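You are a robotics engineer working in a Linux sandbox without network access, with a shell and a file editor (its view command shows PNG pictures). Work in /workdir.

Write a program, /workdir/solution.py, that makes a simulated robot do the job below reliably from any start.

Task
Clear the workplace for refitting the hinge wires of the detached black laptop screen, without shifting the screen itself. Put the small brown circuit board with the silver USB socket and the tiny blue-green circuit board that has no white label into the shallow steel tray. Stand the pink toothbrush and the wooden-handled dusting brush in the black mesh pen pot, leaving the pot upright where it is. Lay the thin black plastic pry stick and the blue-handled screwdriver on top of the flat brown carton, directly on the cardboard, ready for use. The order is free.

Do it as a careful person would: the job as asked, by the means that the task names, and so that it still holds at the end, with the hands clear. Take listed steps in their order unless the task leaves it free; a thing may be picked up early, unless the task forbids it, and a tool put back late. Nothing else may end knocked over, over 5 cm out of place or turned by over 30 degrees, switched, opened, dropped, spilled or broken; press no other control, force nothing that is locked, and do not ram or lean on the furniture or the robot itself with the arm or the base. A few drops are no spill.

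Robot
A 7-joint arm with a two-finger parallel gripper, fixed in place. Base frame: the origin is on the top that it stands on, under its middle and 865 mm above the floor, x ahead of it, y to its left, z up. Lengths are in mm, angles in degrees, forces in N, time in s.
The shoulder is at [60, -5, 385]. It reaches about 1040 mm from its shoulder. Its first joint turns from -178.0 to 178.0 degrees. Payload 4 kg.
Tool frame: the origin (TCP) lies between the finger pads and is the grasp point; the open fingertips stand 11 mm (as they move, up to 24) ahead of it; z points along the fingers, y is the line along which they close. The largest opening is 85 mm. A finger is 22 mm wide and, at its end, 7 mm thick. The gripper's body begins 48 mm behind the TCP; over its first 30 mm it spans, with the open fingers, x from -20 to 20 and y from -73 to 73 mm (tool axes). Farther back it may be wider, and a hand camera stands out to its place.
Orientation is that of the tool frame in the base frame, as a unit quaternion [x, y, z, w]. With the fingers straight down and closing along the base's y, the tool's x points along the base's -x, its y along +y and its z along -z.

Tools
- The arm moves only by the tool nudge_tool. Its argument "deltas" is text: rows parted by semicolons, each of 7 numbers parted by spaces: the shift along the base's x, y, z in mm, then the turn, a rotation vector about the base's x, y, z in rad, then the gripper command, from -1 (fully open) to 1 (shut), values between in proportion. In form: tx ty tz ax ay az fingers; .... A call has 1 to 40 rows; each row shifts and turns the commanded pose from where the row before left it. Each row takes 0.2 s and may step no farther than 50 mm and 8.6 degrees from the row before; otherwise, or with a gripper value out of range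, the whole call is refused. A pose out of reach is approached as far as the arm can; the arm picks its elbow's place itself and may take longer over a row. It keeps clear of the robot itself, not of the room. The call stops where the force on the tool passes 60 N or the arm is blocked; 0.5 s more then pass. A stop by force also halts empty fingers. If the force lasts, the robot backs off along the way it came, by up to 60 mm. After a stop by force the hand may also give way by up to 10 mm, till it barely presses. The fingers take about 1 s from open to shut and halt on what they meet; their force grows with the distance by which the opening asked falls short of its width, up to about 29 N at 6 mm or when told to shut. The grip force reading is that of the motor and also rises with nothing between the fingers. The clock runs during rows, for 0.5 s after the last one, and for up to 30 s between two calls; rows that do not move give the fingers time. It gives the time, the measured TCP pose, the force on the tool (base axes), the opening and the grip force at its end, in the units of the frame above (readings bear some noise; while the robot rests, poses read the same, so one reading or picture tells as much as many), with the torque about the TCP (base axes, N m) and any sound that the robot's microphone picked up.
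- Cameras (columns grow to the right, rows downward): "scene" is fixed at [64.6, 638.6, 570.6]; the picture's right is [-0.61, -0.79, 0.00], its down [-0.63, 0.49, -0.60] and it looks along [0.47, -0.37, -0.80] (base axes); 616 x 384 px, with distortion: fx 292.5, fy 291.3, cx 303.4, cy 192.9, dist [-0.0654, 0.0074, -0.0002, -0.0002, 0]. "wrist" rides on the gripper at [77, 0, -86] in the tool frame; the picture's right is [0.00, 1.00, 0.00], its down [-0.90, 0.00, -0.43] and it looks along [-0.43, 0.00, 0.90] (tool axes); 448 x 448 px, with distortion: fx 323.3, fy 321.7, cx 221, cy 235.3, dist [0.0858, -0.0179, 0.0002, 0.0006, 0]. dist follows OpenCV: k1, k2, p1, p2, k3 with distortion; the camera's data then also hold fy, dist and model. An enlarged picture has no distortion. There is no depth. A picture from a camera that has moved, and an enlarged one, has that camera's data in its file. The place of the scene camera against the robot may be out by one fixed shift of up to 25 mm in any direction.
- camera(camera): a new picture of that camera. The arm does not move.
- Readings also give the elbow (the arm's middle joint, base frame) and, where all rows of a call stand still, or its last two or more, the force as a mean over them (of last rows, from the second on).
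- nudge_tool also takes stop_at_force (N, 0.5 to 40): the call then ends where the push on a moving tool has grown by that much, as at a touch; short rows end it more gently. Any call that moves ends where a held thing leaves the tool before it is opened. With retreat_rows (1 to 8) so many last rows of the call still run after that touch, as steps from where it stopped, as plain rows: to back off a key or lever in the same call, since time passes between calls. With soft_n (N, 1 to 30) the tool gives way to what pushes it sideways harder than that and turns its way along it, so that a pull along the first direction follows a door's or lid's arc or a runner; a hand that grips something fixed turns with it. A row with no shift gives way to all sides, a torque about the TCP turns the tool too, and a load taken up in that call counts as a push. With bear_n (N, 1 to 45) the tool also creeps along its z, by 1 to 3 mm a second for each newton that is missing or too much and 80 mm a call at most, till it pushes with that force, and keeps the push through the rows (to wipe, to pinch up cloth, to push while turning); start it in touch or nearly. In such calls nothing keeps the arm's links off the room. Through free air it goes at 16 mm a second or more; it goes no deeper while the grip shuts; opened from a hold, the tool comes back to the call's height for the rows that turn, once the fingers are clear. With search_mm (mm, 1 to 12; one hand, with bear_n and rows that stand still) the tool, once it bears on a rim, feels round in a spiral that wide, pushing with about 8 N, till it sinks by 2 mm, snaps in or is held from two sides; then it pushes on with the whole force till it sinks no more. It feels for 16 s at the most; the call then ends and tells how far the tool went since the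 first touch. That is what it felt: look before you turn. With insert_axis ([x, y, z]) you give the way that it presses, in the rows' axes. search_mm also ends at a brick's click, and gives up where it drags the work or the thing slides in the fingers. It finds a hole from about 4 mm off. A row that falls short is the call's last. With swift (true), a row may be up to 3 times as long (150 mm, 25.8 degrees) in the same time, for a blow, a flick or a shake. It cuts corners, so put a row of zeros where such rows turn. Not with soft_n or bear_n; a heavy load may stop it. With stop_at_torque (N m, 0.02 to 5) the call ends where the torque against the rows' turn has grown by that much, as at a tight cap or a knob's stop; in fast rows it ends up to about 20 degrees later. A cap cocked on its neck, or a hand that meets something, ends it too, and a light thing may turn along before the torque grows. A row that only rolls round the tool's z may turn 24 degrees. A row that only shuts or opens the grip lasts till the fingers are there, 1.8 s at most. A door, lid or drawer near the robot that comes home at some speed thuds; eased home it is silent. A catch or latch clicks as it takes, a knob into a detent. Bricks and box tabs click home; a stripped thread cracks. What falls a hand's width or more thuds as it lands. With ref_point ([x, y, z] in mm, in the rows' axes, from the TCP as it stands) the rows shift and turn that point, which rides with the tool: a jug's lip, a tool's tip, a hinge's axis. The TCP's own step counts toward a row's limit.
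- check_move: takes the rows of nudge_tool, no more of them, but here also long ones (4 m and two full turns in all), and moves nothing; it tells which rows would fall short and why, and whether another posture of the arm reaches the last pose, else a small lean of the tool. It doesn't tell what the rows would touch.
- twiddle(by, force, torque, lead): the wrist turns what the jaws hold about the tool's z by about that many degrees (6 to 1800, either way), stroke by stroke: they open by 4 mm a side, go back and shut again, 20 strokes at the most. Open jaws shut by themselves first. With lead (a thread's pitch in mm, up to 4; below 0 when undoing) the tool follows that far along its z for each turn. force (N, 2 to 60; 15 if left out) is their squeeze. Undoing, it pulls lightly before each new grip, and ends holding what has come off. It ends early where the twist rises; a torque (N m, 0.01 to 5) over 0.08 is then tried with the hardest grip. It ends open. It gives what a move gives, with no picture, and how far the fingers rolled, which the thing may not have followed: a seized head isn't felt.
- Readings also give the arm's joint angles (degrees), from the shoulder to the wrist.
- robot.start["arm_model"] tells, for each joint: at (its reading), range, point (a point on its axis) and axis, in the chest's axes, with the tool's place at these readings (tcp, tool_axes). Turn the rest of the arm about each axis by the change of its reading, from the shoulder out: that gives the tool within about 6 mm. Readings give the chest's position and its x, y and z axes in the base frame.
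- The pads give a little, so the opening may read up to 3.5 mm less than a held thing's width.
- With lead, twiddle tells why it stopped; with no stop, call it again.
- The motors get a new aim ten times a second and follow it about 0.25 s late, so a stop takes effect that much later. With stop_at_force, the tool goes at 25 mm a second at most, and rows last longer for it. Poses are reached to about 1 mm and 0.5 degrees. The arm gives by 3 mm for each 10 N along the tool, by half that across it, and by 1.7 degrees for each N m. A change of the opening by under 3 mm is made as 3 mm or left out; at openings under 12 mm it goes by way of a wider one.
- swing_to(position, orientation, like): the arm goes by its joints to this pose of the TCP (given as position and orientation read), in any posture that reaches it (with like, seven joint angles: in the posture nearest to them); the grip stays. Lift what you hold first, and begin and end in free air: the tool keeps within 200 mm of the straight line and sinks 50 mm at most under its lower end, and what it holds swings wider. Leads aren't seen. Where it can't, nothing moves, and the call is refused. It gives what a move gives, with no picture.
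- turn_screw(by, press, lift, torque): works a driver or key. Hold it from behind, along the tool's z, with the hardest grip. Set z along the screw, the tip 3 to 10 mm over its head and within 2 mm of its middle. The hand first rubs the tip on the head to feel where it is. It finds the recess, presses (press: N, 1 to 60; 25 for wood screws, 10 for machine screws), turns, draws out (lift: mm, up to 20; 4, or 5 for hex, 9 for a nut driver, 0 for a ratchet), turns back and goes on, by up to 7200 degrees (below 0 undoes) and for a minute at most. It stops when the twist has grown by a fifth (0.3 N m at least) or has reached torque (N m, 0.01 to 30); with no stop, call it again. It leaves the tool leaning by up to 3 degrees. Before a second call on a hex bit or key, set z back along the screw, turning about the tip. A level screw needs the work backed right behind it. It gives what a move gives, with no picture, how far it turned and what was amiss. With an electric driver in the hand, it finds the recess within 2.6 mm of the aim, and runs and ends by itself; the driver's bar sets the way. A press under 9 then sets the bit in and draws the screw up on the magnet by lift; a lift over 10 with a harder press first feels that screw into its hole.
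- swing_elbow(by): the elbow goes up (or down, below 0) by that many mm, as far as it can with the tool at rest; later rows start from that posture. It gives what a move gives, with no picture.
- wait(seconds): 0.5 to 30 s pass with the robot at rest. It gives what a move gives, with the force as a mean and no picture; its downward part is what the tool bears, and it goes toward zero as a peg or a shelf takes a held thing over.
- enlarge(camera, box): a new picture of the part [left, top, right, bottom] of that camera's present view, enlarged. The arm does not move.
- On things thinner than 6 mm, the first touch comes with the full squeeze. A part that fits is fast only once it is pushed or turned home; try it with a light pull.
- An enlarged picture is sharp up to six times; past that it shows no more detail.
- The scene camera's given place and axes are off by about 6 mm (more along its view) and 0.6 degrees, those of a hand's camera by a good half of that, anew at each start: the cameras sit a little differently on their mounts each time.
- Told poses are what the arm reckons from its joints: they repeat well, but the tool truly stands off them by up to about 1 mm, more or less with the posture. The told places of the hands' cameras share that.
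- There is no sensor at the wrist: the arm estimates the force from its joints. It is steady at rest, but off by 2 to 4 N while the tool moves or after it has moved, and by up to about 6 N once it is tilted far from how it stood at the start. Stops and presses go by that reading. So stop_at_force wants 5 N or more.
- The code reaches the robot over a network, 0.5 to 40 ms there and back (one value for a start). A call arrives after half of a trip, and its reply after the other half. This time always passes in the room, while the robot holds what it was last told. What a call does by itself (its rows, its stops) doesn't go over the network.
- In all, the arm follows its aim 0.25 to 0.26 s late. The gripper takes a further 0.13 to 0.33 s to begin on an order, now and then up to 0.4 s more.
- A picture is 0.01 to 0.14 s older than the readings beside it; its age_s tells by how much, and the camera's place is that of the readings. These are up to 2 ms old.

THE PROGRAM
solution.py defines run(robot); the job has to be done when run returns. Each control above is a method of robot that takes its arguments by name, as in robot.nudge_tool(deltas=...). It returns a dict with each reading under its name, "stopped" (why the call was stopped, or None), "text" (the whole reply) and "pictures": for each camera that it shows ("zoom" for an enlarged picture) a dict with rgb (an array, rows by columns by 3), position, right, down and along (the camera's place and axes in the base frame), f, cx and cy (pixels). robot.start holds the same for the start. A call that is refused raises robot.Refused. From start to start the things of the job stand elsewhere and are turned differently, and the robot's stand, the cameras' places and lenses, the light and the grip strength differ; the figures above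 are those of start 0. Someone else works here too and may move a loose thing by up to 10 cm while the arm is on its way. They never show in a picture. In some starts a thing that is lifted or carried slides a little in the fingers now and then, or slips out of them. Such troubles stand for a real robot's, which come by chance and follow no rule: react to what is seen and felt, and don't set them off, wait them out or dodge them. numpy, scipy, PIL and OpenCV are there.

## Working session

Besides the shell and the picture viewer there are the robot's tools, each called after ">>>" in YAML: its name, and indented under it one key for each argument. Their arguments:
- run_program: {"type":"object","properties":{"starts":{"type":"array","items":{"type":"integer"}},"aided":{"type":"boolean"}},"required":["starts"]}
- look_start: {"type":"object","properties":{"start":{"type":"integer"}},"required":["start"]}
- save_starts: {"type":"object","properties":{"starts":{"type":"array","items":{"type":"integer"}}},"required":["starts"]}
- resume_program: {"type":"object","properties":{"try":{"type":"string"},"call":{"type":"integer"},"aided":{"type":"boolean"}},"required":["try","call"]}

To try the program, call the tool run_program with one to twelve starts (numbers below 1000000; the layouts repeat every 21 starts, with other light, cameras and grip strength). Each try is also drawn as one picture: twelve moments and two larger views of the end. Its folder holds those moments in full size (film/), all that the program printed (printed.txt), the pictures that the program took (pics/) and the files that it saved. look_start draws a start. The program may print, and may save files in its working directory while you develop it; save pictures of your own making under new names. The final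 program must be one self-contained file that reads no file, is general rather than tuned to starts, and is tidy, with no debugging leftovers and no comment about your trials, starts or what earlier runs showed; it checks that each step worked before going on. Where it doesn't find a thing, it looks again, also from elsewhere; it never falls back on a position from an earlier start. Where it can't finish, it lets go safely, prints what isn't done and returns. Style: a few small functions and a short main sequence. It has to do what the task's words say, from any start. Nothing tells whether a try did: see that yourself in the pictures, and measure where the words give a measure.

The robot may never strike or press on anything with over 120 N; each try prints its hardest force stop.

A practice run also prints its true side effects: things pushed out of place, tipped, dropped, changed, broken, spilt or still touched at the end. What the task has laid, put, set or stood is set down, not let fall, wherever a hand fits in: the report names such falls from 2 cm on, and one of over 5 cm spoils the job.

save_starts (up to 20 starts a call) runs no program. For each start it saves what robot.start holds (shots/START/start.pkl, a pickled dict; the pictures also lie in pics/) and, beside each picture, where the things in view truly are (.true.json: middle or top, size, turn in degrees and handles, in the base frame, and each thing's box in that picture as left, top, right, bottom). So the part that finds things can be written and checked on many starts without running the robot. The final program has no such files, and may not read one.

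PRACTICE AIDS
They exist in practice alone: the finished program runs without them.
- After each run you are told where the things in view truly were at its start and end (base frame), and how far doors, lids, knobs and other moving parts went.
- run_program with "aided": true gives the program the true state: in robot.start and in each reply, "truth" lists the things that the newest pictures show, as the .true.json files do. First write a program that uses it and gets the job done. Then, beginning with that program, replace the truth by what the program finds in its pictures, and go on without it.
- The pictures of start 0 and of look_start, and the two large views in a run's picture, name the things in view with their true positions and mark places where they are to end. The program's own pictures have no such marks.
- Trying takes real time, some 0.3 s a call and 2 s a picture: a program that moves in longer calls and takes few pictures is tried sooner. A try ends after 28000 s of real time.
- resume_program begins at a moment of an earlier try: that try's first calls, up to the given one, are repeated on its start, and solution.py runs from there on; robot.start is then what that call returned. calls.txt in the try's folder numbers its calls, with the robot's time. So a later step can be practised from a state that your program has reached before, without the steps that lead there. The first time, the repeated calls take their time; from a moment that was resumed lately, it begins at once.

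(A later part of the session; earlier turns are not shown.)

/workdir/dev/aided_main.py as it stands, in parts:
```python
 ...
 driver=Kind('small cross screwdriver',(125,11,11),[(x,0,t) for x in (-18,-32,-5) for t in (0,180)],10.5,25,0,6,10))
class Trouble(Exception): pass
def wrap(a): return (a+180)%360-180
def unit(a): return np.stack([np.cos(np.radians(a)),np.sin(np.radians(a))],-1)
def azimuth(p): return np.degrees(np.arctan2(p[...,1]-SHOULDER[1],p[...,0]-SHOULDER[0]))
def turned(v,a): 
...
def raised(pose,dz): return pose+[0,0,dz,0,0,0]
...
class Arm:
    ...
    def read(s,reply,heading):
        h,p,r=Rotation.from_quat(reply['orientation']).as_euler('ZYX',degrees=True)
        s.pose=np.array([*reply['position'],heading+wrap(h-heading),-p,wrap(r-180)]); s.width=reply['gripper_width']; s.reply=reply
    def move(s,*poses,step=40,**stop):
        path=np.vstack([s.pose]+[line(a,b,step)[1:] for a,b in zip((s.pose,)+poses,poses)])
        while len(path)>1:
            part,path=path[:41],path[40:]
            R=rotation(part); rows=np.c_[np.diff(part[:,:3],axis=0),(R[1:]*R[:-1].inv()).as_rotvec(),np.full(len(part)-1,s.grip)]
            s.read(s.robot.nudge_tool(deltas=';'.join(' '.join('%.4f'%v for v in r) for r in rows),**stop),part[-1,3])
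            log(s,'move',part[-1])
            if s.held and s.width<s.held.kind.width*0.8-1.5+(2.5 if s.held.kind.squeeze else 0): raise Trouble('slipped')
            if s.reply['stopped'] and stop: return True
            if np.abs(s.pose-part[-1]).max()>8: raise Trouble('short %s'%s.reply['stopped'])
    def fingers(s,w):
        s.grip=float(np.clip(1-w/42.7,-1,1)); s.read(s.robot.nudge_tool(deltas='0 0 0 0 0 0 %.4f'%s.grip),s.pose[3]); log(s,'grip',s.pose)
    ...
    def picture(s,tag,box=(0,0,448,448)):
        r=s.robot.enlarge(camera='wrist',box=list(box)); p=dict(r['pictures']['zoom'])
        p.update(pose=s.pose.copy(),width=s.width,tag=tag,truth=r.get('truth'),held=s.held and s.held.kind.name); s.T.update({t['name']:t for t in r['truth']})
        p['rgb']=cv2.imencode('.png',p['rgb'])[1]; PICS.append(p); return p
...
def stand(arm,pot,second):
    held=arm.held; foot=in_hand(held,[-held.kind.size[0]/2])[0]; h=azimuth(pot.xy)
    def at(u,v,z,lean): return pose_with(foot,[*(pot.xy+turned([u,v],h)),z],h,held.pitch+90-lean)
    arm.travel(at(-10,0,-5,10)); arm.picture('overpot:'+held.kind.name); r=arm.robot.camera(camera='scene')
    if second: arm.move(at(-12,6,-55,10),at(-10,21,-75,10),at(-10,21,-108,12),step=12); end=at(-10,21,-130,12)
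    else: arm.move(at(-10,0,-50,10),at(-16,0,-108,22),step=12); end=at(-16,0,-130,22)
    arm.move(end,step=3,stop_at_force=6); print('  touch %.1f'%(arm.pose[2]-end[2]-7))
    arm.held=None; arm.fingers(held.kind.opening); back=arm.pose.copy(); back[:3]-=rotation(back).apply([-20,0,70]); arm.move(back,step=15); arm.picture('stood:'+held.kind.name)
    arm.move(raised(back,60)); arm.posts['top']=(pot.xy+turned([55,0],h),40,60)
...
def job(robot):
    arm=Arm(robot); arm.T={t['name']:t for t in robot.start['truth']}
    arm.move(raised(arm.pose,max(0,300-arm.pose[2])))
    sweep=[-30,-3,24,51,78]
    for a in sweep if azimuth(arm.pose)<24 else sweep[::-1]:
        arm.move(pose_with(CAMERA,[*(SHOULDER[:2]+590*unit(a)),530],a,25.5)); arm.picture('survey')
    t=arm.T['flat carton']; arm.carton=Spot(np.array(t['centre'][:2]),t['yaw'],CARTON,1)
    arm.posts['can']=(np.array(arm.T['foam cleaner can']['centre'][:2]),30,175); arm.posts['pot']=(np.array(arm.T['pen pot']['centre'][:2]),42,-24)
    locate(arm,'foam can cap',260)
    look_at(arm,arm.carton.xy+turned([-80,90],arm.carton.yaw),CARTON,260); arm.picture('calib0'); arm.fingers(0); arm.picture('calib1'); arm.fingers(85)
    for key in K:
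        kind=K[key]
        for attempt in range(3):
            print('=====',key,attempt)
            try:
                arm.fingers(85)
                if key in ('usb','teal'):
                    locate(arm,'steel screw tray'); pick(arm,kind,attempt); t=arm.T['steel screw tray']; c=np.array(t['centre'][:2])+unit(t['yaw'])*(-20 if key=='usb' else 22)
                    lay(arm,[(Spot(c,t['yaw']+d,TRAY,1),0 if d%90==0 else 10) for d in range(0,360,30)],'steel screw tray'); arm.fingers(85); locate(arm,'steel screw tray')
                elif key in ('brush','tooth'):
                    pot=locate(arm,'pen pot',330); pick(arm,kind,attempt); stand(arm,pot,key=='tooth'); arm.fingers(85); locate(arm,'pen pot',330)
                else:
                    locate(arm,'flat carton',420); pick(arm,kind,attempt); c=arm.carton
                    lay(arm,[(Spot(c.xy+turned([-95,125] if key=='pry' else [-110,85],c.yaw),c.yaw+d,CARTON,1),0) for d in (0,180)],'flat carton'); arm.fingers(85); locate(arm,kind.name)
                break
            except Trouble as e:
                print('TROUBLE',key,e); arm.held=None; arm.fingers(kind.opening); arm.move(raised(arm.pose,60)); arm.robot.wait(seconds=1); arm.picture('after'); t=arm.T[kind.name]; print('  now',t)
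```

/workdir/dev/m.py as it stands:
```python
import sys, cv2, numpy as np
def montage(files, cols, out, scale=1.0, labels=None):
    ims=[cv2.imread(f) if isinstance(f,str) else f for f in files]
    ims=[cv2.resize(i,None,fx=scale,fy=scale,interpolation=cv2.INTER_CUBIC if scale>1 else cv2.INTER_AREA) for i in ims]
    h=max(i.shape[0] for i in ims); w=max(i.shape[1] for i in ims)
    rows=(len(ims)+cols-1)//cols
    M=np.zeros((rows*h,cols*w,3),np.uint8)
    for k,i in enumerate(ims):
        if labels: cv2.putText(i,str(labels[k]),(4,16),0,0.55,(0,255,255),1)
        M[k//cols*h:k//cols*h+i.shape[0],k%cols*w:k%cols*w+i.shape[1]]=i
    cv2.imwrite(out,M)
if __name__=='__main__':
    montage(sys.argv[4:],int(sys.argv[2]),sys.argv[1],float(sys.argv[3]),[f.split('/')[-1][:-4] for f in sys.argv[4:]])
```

View /workdir/dev/o1.png

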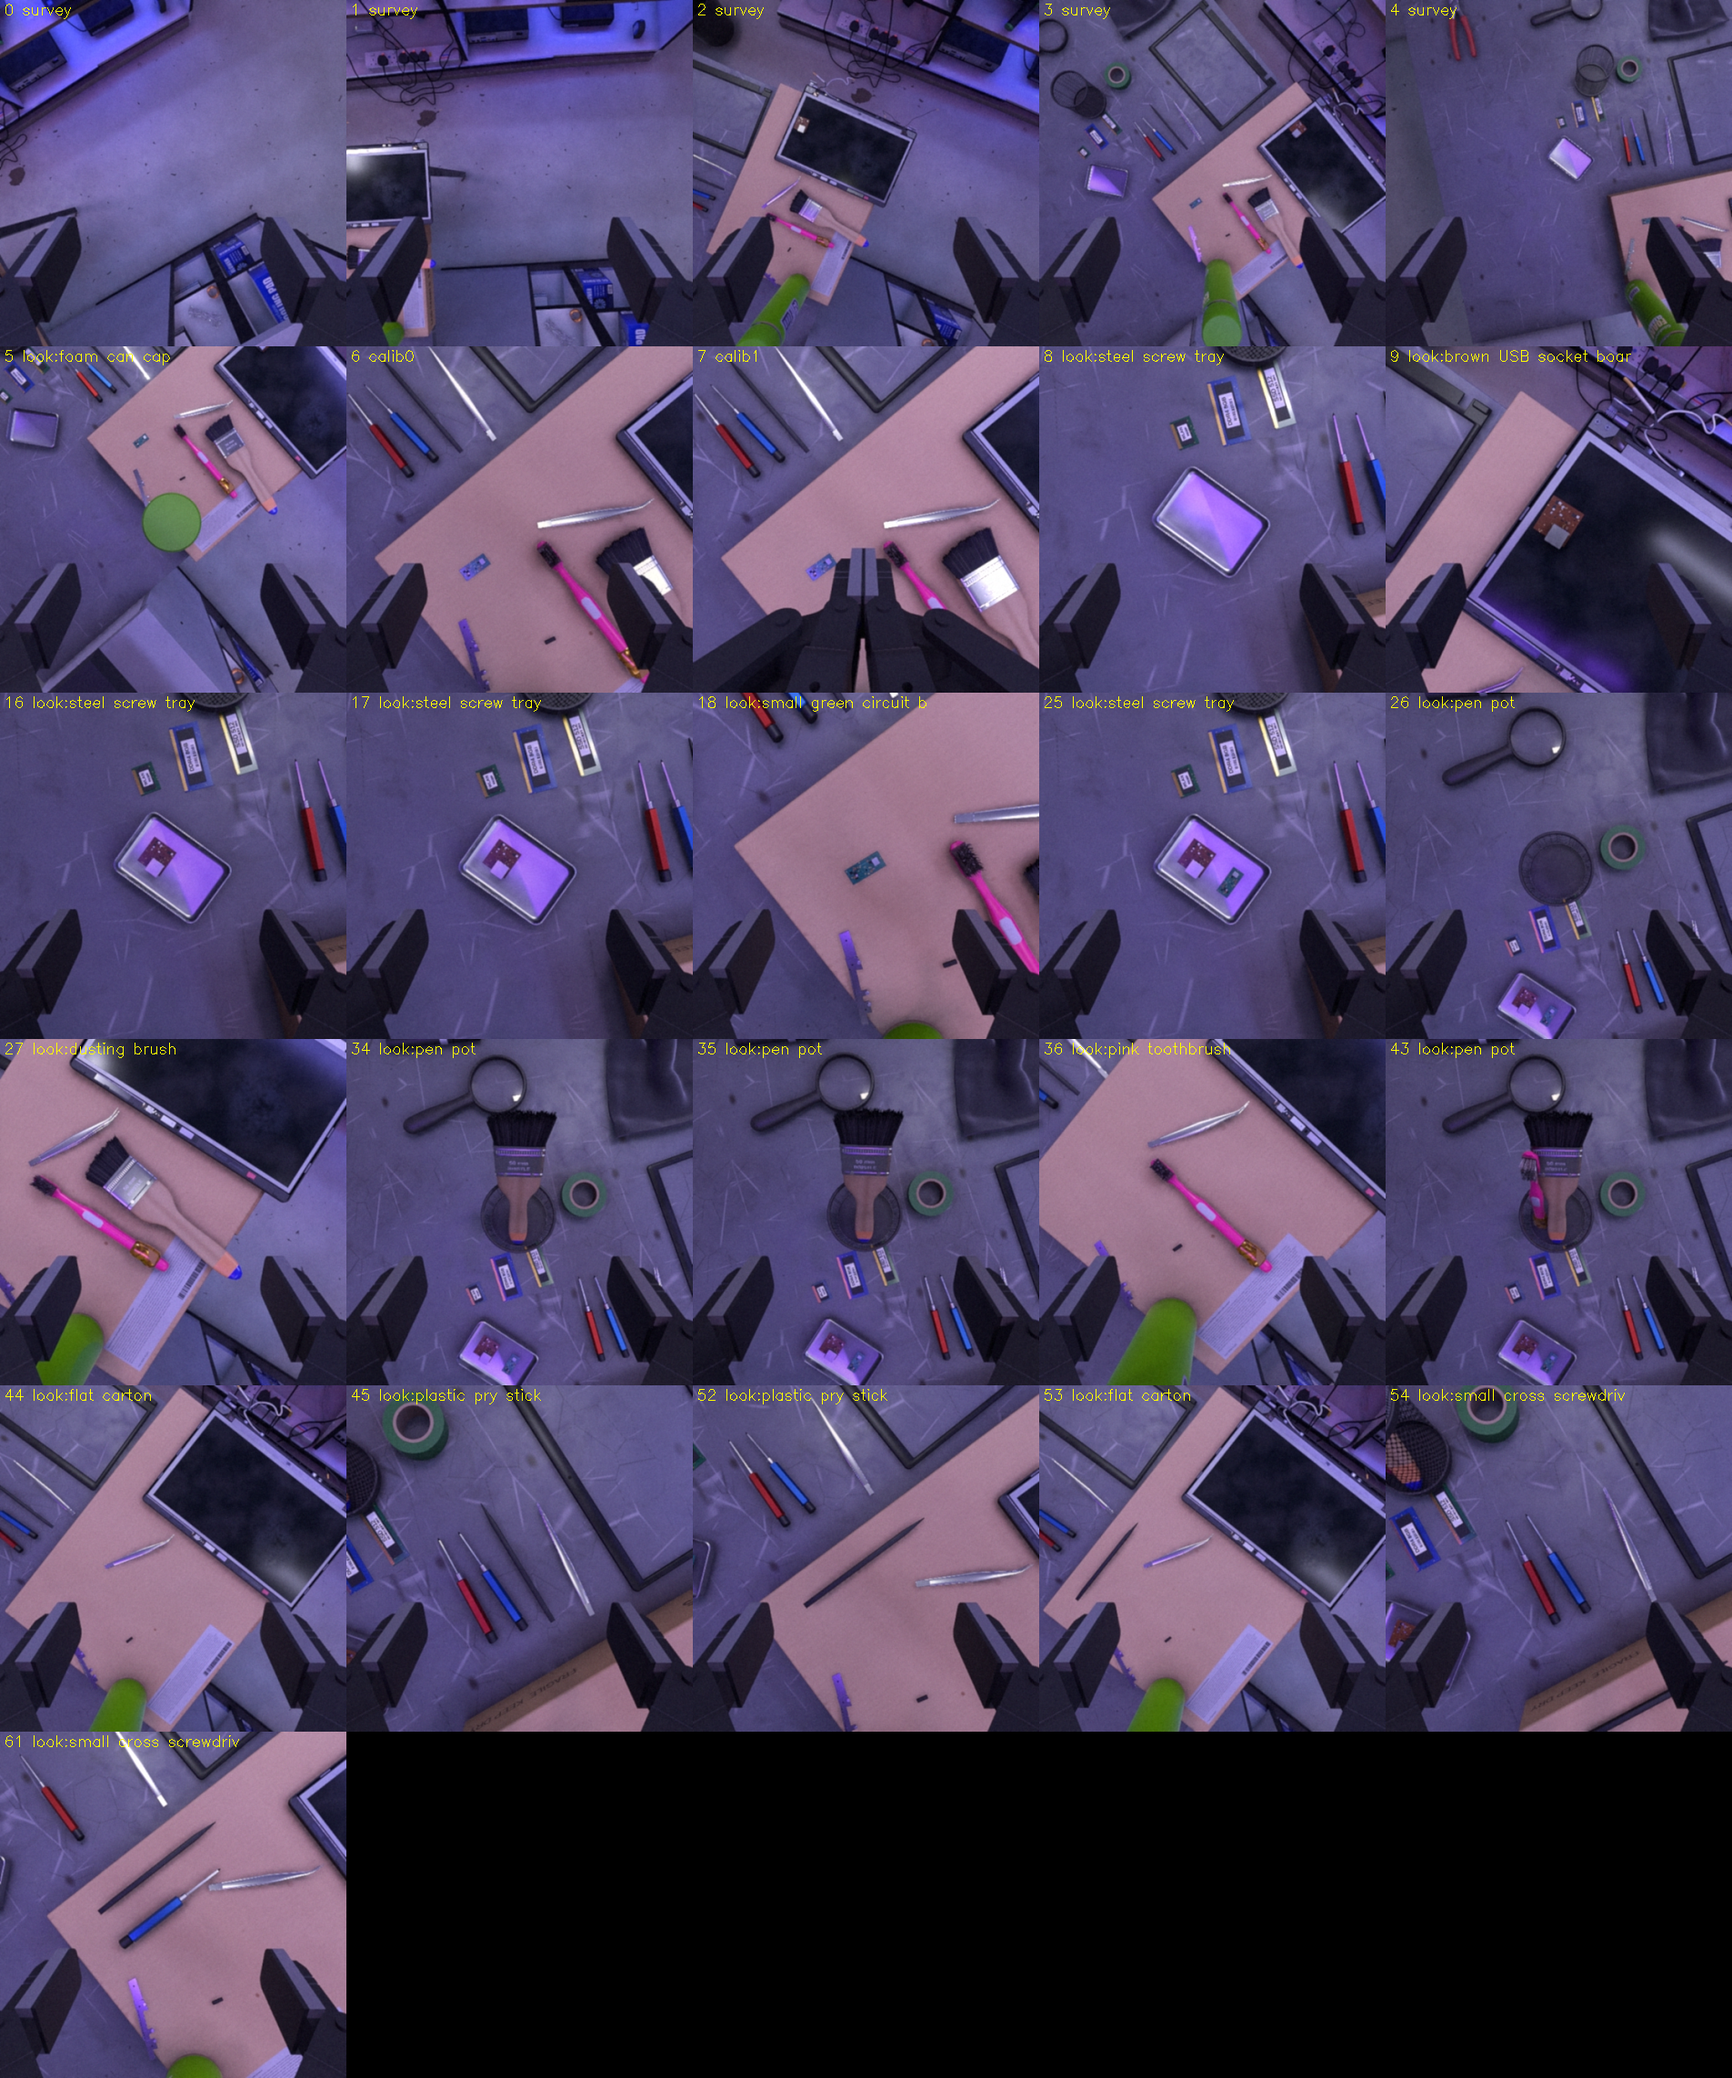

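```bash
cd /workdir; ls runs/012_start2/film runs/012_start2/pics | tail -30; python3 - <<'E'
import json
t=json.load(open('/workdir/shots/2/pics/000_scene.true.json'))
for x in (t if isinstance(t,list) else t['things']):
    print(x['name'],x.get('centre'),x.get('yaw'))
E
python3 dev/m.py dev/o1.png 2 1.3 $(ls runs/012_start2/film/* | tail -3) $(ls runs/012_start2/pics/*scene*.png | tail -1)  $(ls runs/012_start2/pics/*zoom*.png | tail -1)
```

```text
121_zoom.json
121_zoom.png
124_zoom.json
124_zoom.png
129_zoom.json
129_zoom.png
131_zoom.json
131_zoom.png
132_scene.json
132_scene.png
138_zoom.json
138_zoom.png
142_zoom.json
142_zoom.png
146_zoom.json
146_zoom.png
148_zoom.json
148_zoom.png
152_zoom.json
152_zoom.png
154_zoom.json
154_zoom.png
157_zoom.json
157_zoom.png
161_zoom.json
161_zoom.png
164_zoom.json
164_zoom.png
165_scene.json
165_scene.png
brown USB socket board [802.0, -173.0, -61.0] -32.0
screw tray None -178.0
small green circuit board [695.0, 126.0, -69.0] -174.0
steel screw tray [708.0, 302.0, -118.0] -178.0
pink toothbrush [603.0, -5.0, -63.0] 44.0
pen pot [855.0, 413.0, -75.0] -45.0
dusting brush [593.0, -81.0, -64.0] 37.0
plastic pry stick [798.0, 191.0, -123.0] -126.0
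flat carton [677.0, -42.0, -98.0] -45.0
small cross screwdriver [638.0, 380.0, -119.0] 58.0
foam can cap [483.0, 49.0, 157.0] 39.0
foam cleaner can [483.0, 49.0, 40.0] 39.0
near hinge arm [726.0, -332.0, -61.0] None
short curled black aerial wire [770.0, -290.0, -62.0] None
screen panel [747.0, -174.0, -66.0] -45.0
long black aerial wire [752.0, -342.0, -75.0] None
```

View /workdir/dev/o1.png

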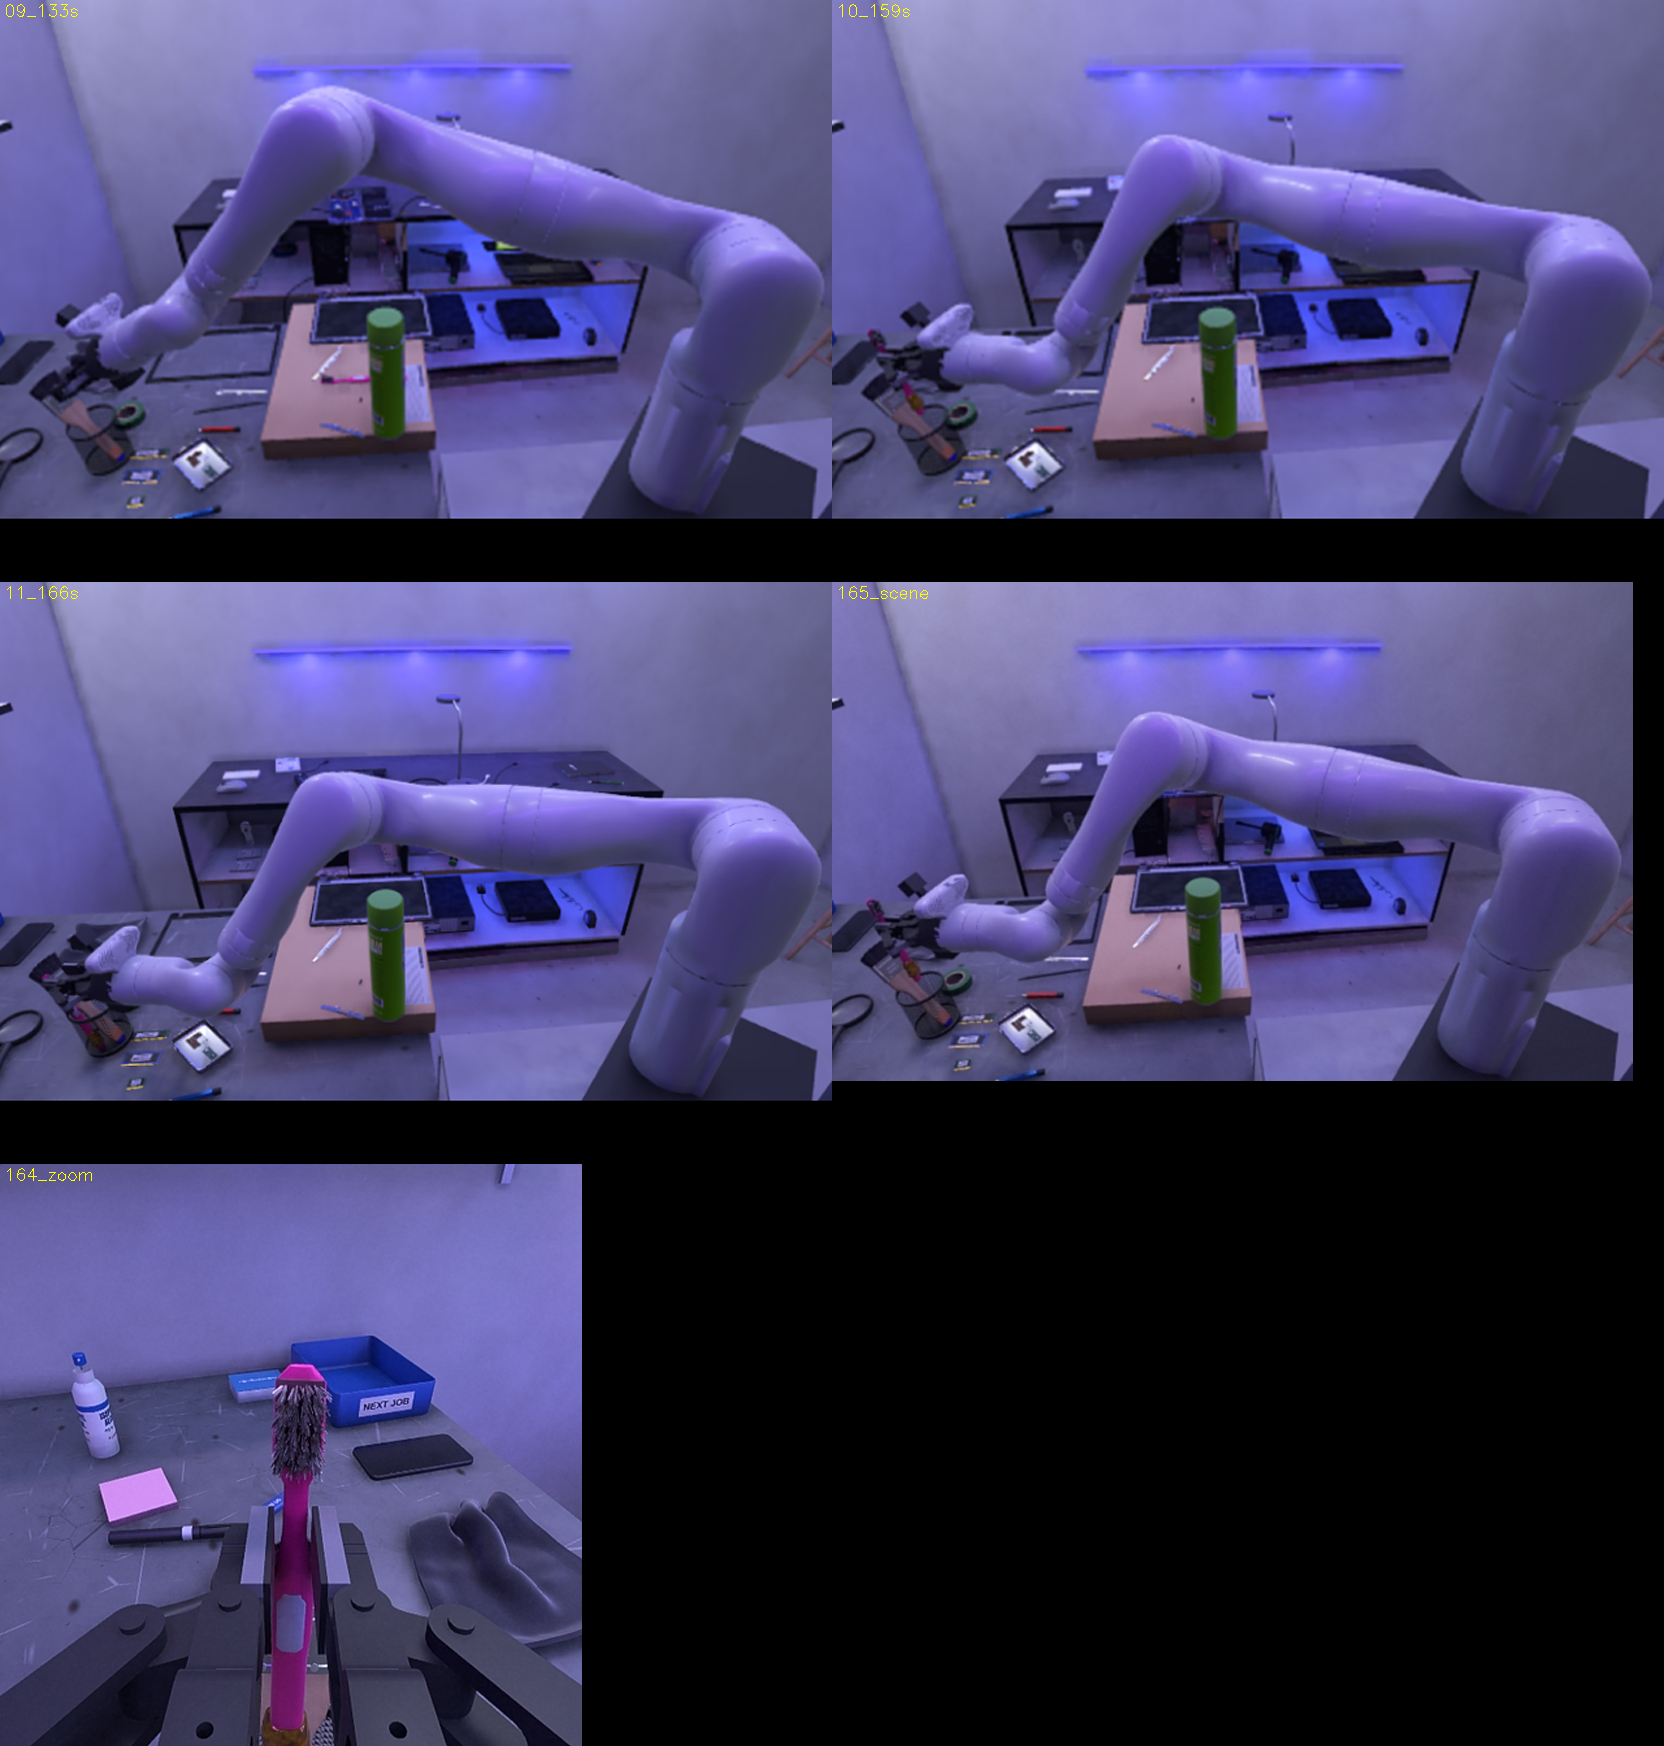

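```bash
cd /workdir; python3 - <<'E'
import pickle
s=pickle.load(open('/workdir/shots/2/start.pkl','rb'))
print([ (j['range']) for j in s['arm_model']['joints']] if 'joints' in s['arm_model'] else s['arm_model'])
E
cat > solution.py <<'E'
def show(r): print(r['t'],r['position'],r['contact_force'],r['moment'],r['joint angles'],r['stopped'],r['text'][-200:].replace('\n',' | '))
def run(robot):
    show(robot.start)
    print(robot.check_move(deltas='0 0 -22 0 0 0 1')['text'])
    for i in range(8):
        show(robot.nudge_tool(deltas='0 0 -3 0 0 0 1',stop_at_force=6))
    robot.camera(camera='scene')
E
```

```text
{'at': [-23.43, 36.45, 18.29, 91.58, -13.27, 54.18, -133.79], 'range': [[-175.0, 175.0], [-126.0, 126.0], [-175.0, 175.0], [2.0, 145.0], [-175.0, 175.0], [-117.0, 117.0], [-175.0, 175.0]], 'point': [[60.0, 0.0, -128.3], [57.9, -4.9, 0.0], [170.0, -60.5, 169.3], [288.6, -105.3, 337.3], [409.3, -222.3, 214.0], [468.9, -284.1, 151.9], [468.8, -283.9, -15.6]], 'axis': [[0.0, 0.0, 1.0], [0.3977, 0.9175, 0.0], [-0.5451, 0.2363, -0.8044], [0.6092, 0.7708, -0.1864], [-0.5608, 0.5849, 0.586], [0.7217, 0.6922, -0.0004], [0.0009, -0.0003, 1.0]], 'slides': [False, False, False, False, False, False, False], 'tcp': [468.7, -283.9, -157.6], 'tool_axes': [[-1.0, -0.0002, 0.0009], [-0.0002, 1.0, 0.0003], [-0.0009, 0.0003, -1.0]]}
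```

>>> resume_program:
  try: "012_start2"
  call: 142

```text
start 2: the program ran to its end; ended at 167 s after 10 calls; force stops 0; side effects: toothbrush is still touched; toothbrush does not stay where it was left; picture: runs/013_start2/film.png
truly, at the start (base frame, mm): brown USB socket board middle [802.0, -173.0, -61.0], turned -32.0 degrees; screw tray top [708.0, 302.0, -121.0], turned -178.0 degrees; small green circuit board middle [695.0, 126.0, -69.0], turned -174.0 degrees; steel screw tray middle [708.0, 302.0, -118.0], turned -178.0 degrees; pink toothbrush middle [603.0, -5.0, -63.0], turned 44.0 degrees; pen pot middle [855.0, 413.0, -75.0], turned -45.0 degrees; dusting brush middle [593.0, -81.0, -64.0], turned 37.0 degrees; plastic pry stick middle [798.0, 191.0, -123.0], turned -126.0 degrees; flat carton middle [677.0, -42.0, -98.0], turned -45.0 degrees; small cross screwdriver middle [638.0, 380.0, -119.0], turned 58.0 degrees; foam can cap middle [483.0, 49.0, 157.0], turned 39.0 degrees; foam cleaner can middle [483.0, 49.0, 40.0], turned 39.0 degrees; near hinge arm middle [726.0, -332.0, -61.0], turned to 0.0 degrees (shut 0.0, open 120.0); short curled black aerial wire middle [770.0, -290.0, -62.0]; screen panel middle [747.0, -174.0, -66.0], turned -45.0 degrees; long black aerial wire middle [752.0, -342.0, -75.0]
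truly, at the end (base frame, mm): brown USB socket board middle [728.0, 303.0, -118.0], turned 2.0 degrees; screw tray top [709.0, 303.0, -121.0], turned -178.0 degrees; small green circuit board middle [685.0, 301.0, -119.0], turned -177.0 degrees; steel screw tray middle [709.0, 303.0, -118.0], turned -178.0 degrees; pink toothbrush middle [858.0, 437.0, -35.0], turned 21.0 degrees; pen pot middle [854.0, 413.0, -75.0], turned -45.0 degrees; dusting brush middle [873.0, 424.0, -35.0], turned 29.0 degrees; flat carton middle [677.0, -42.0, -98.0], turned -45.0 degrees; small cross screwdriver middle [638.0, 380.0, -119.0], turned 58.0 degrees; spare solid state drive middle [813.0, 360.0, -124.0], turned -42.0 degrees; spare memory module middle [771.0, 389.0, -124.0], turned -45.0 degrees; insulating tape middle [926.0, 346.0, -115.0], turned -45.0 degrees; wireless card middle [728.0, 417.0, -124.0], turned -39.0 degrees; magnifying glass middle [969.0, 559.0, -116.0], turned -37.0 degrees; marker cap middle [1054.0, 599.0, -116.0], turned 33.0 degrees; black marker pen middle [1025.0, 644.0, -117.0], turned 33.0 degrees
truly, parts that move: near hinge arm turns from 0 (shut) to 120 (open) degrees: 0 at the start, 0 to 0 on the way, 0 at the end; curved tweezers leg turns from 0 (shut) to 3 (open) degrees: -0 at the start, -0 to -0 on the way, -0 at the end; straight tweezers leg turns from 0 (shut) to 3 (open) degrees: -0 at the start, -0 to -0 on the way, -0 at the end; far hinge arm turns from 0 (shut) to 120 (open) degrees: 0 at the start, 0 to 0 on the way, 0 at the end
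.17] [21.7, 98.0, -18.7, 49.2, 6.4, -43.4, 15.5] None , -43.4, 15.5] | elbow: [449.0, 149.2, 328.0] | joints allow a turn about the tool's z of: [260.0, -270.0] | chest position: [0.0, 0.1, 384.7] | chest axes: [[1.0, 0.0, 0.0], [0.0, 1.0, 0.0], [0.0, 0.0, 1.0]]
162.9 [845.7, 431.6, 10.0] [0.3, 0.5, 0.4] [0.35, 0.13, -0.17] [21.8, 98.4, -18.7, 48.7, 6.5, -43.3, 15.4] None , -43.3, 15.4] | elbow: [449.1, 149.0, 325.1] | joints allow a turn about the tool's z of: [260.0, -270.0] | chest position: [0.0, 0.1, 384.7] | chest axes: [[1.0, 0.0, 0.0], [0.0, 1.0, 0.0], [0.0, 0.0, 1.0]]
163.6 [846.0, 431.7, 6.4] [0.6, -0.4, 0.5] [0.33, -0.02, 0.09] [21.9, 98.9, -18.7, 48.1, 6.7, -43.2, 15.3] None , -43.2, 15.3] | elbow: [448.0, 149.9, 322.1] | joints allow a turn about the tool's z of: [260.0, -270.0] | chest position: [0.0, 0.1, 384.7] | chest axes: [[1.0, 0.0, 0.0], [0.0, 1.0, 0.0], [0.0, 0.0, 1.0]]
164.4 [846.8, 431.7, 4.4] [1.0, 0.1, 0.7] [0.24, -0.12, 0.02] [22.0, 99.3, -18.6, 47.5, 6.8, -43.0, 15.1] None , -43.0, 15.1] | elbow: [447.9, 150.0, 318.9] | joints allow a turn about the tool's z of: [260.0, -270.0] | chest position: [0.0, 0.1, 384.7] | chest axes: [[1.0, 0.0, 0.0], [0.0, 1.0, 0.0], [0.0, 0.0, 1.0]]
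165.1 [846.9, 431.5, 3.9] [0.8, 0.8, 3.7] [0.36, 0.32, 0.19] [21.9, 99.5, -18.6, 47.3, 6.9, -43.2, 14.9] None , 14.9] | elbow: [446.9, 149.9, 317.2] | joints allow a turn about the tool's z of: [250.0, -260.0] | chest position: [0.0, 0.1, 384.7] | chest axes: [[1.0, 0.0, 0.0001], [0.0, 1.0, 0.0], [-0.0001, 0.0, 1.0]]
165.8 [848.4, 432.2, 3.6] [0.8, 1.0, 5.5] [0.21, 0.1, -0.16] [22.1, 99.9, -18.6, 46.4, 7.0, -43.0, 14.8] None  | elbow: [447.1, 151.1, 314.1] | joints allow a turn about the tool's z of: [250.0, -260.0] | chest position: [0.0, 0.1, 384.7] | chest axes: [[1.0, 0.0, 0.0001], [0.0, 1.0, 0.0001], [-0.0001, -0.0001, 1.0]]
166.5 [849.4, 432.6, 3.1] [1.0, 1.3, 6.5] [0.19, 0.08, -0.04] [22.1, 100.2, -18.6, 45.9, 7.1, -42.9, 14.7] None elbow: [446.1, 150.9, 311.8] | joints allow a turn about the tool's z of: [250.0, -260.0] | chest position: [-0.1, 0.1, 384.7] | chest axes: [[1.0, 0.0, 0.0002], [0.0, 1.0, 0.0001], [-0.0002, -0.0001, 1.0]]
167.2 [850.3, 432.7, 2.5] [2.0, 1.2, 8.6] [0.29, 0.18, 0.06] [22.2, 100.6, -18.6, 45.2, 7.4, -43.0, 14.4] None elbow: [445.0, 151.0, 309.0] | joints allow a turn about the tool's z of: [250.0, -260.0] | chest position: [-0.1, 0.1, 384.7] | chest axes: [[1.0, 0.0, 0.0002], [0.0, 1.0, 0.0001], [-0.0002, -0.0001, 1.0]]
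```

```bash
cd /workdir; python3 - <<'E'
s=open('dev/aided_main.py').read()
s=s.replace("class Trouble(Exception): pass","class Trouble(Exception): pass\nLOG=open('log.txt','w')\ndef print(*a): LOG.write(' '.join(map(str,a))+'\\n'); LOG.flush()")
s=s.replace(".max()>8: raise Trouble('short",".max()>15: raise Trouble('short")
s=s.replace("end=at(-10,21,-130,12)","end=at(-10,21,-123,12)").replace("end=at(-16,0,-130,22)","end=at(-16,0,-123,22)")
s=s.replace("arm.move(end,step=3,stop_at_force=6); print('  touch %.1f'%(arm.pose[2]-end[2]-7))","arm.move(end,step=3,stop_at_force=5); print('  touch %.1f'%(arm.pose[2]-end[2]))")
s=s.replace("; r=arm.robot.camera(camera='scene')","")
s=s.replace("""print('TROUBLE',key,e); arm.held=None; arm.fingers(kind.opening); arm.move(raised(arm.pose,60)); arm.robot.wait(seconds=1); arm.picture('after'); t=arm.T[kind.name]; print('  now',t)""",
"""print('TROUBLE',key,e); arm.held=None; arm.picture('trouble'); arm.fingers(kind.opening); arm.move(raised(arm.pose,60)); arm.robot.wait(seconds=1); arm.picture('after'); t=arm.T[kind.name]; print('  now',t['centre'],t['yaw'],t['tilt'])""")
open('dev/aided_main.py','w').write(s)
E
cp dev/aided_main.py solution.py; df -h /workdir | tail -1; du -sh runs
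```

```text
/dev/vda        252G  1.6G   80G   2% /
160M	runs
```

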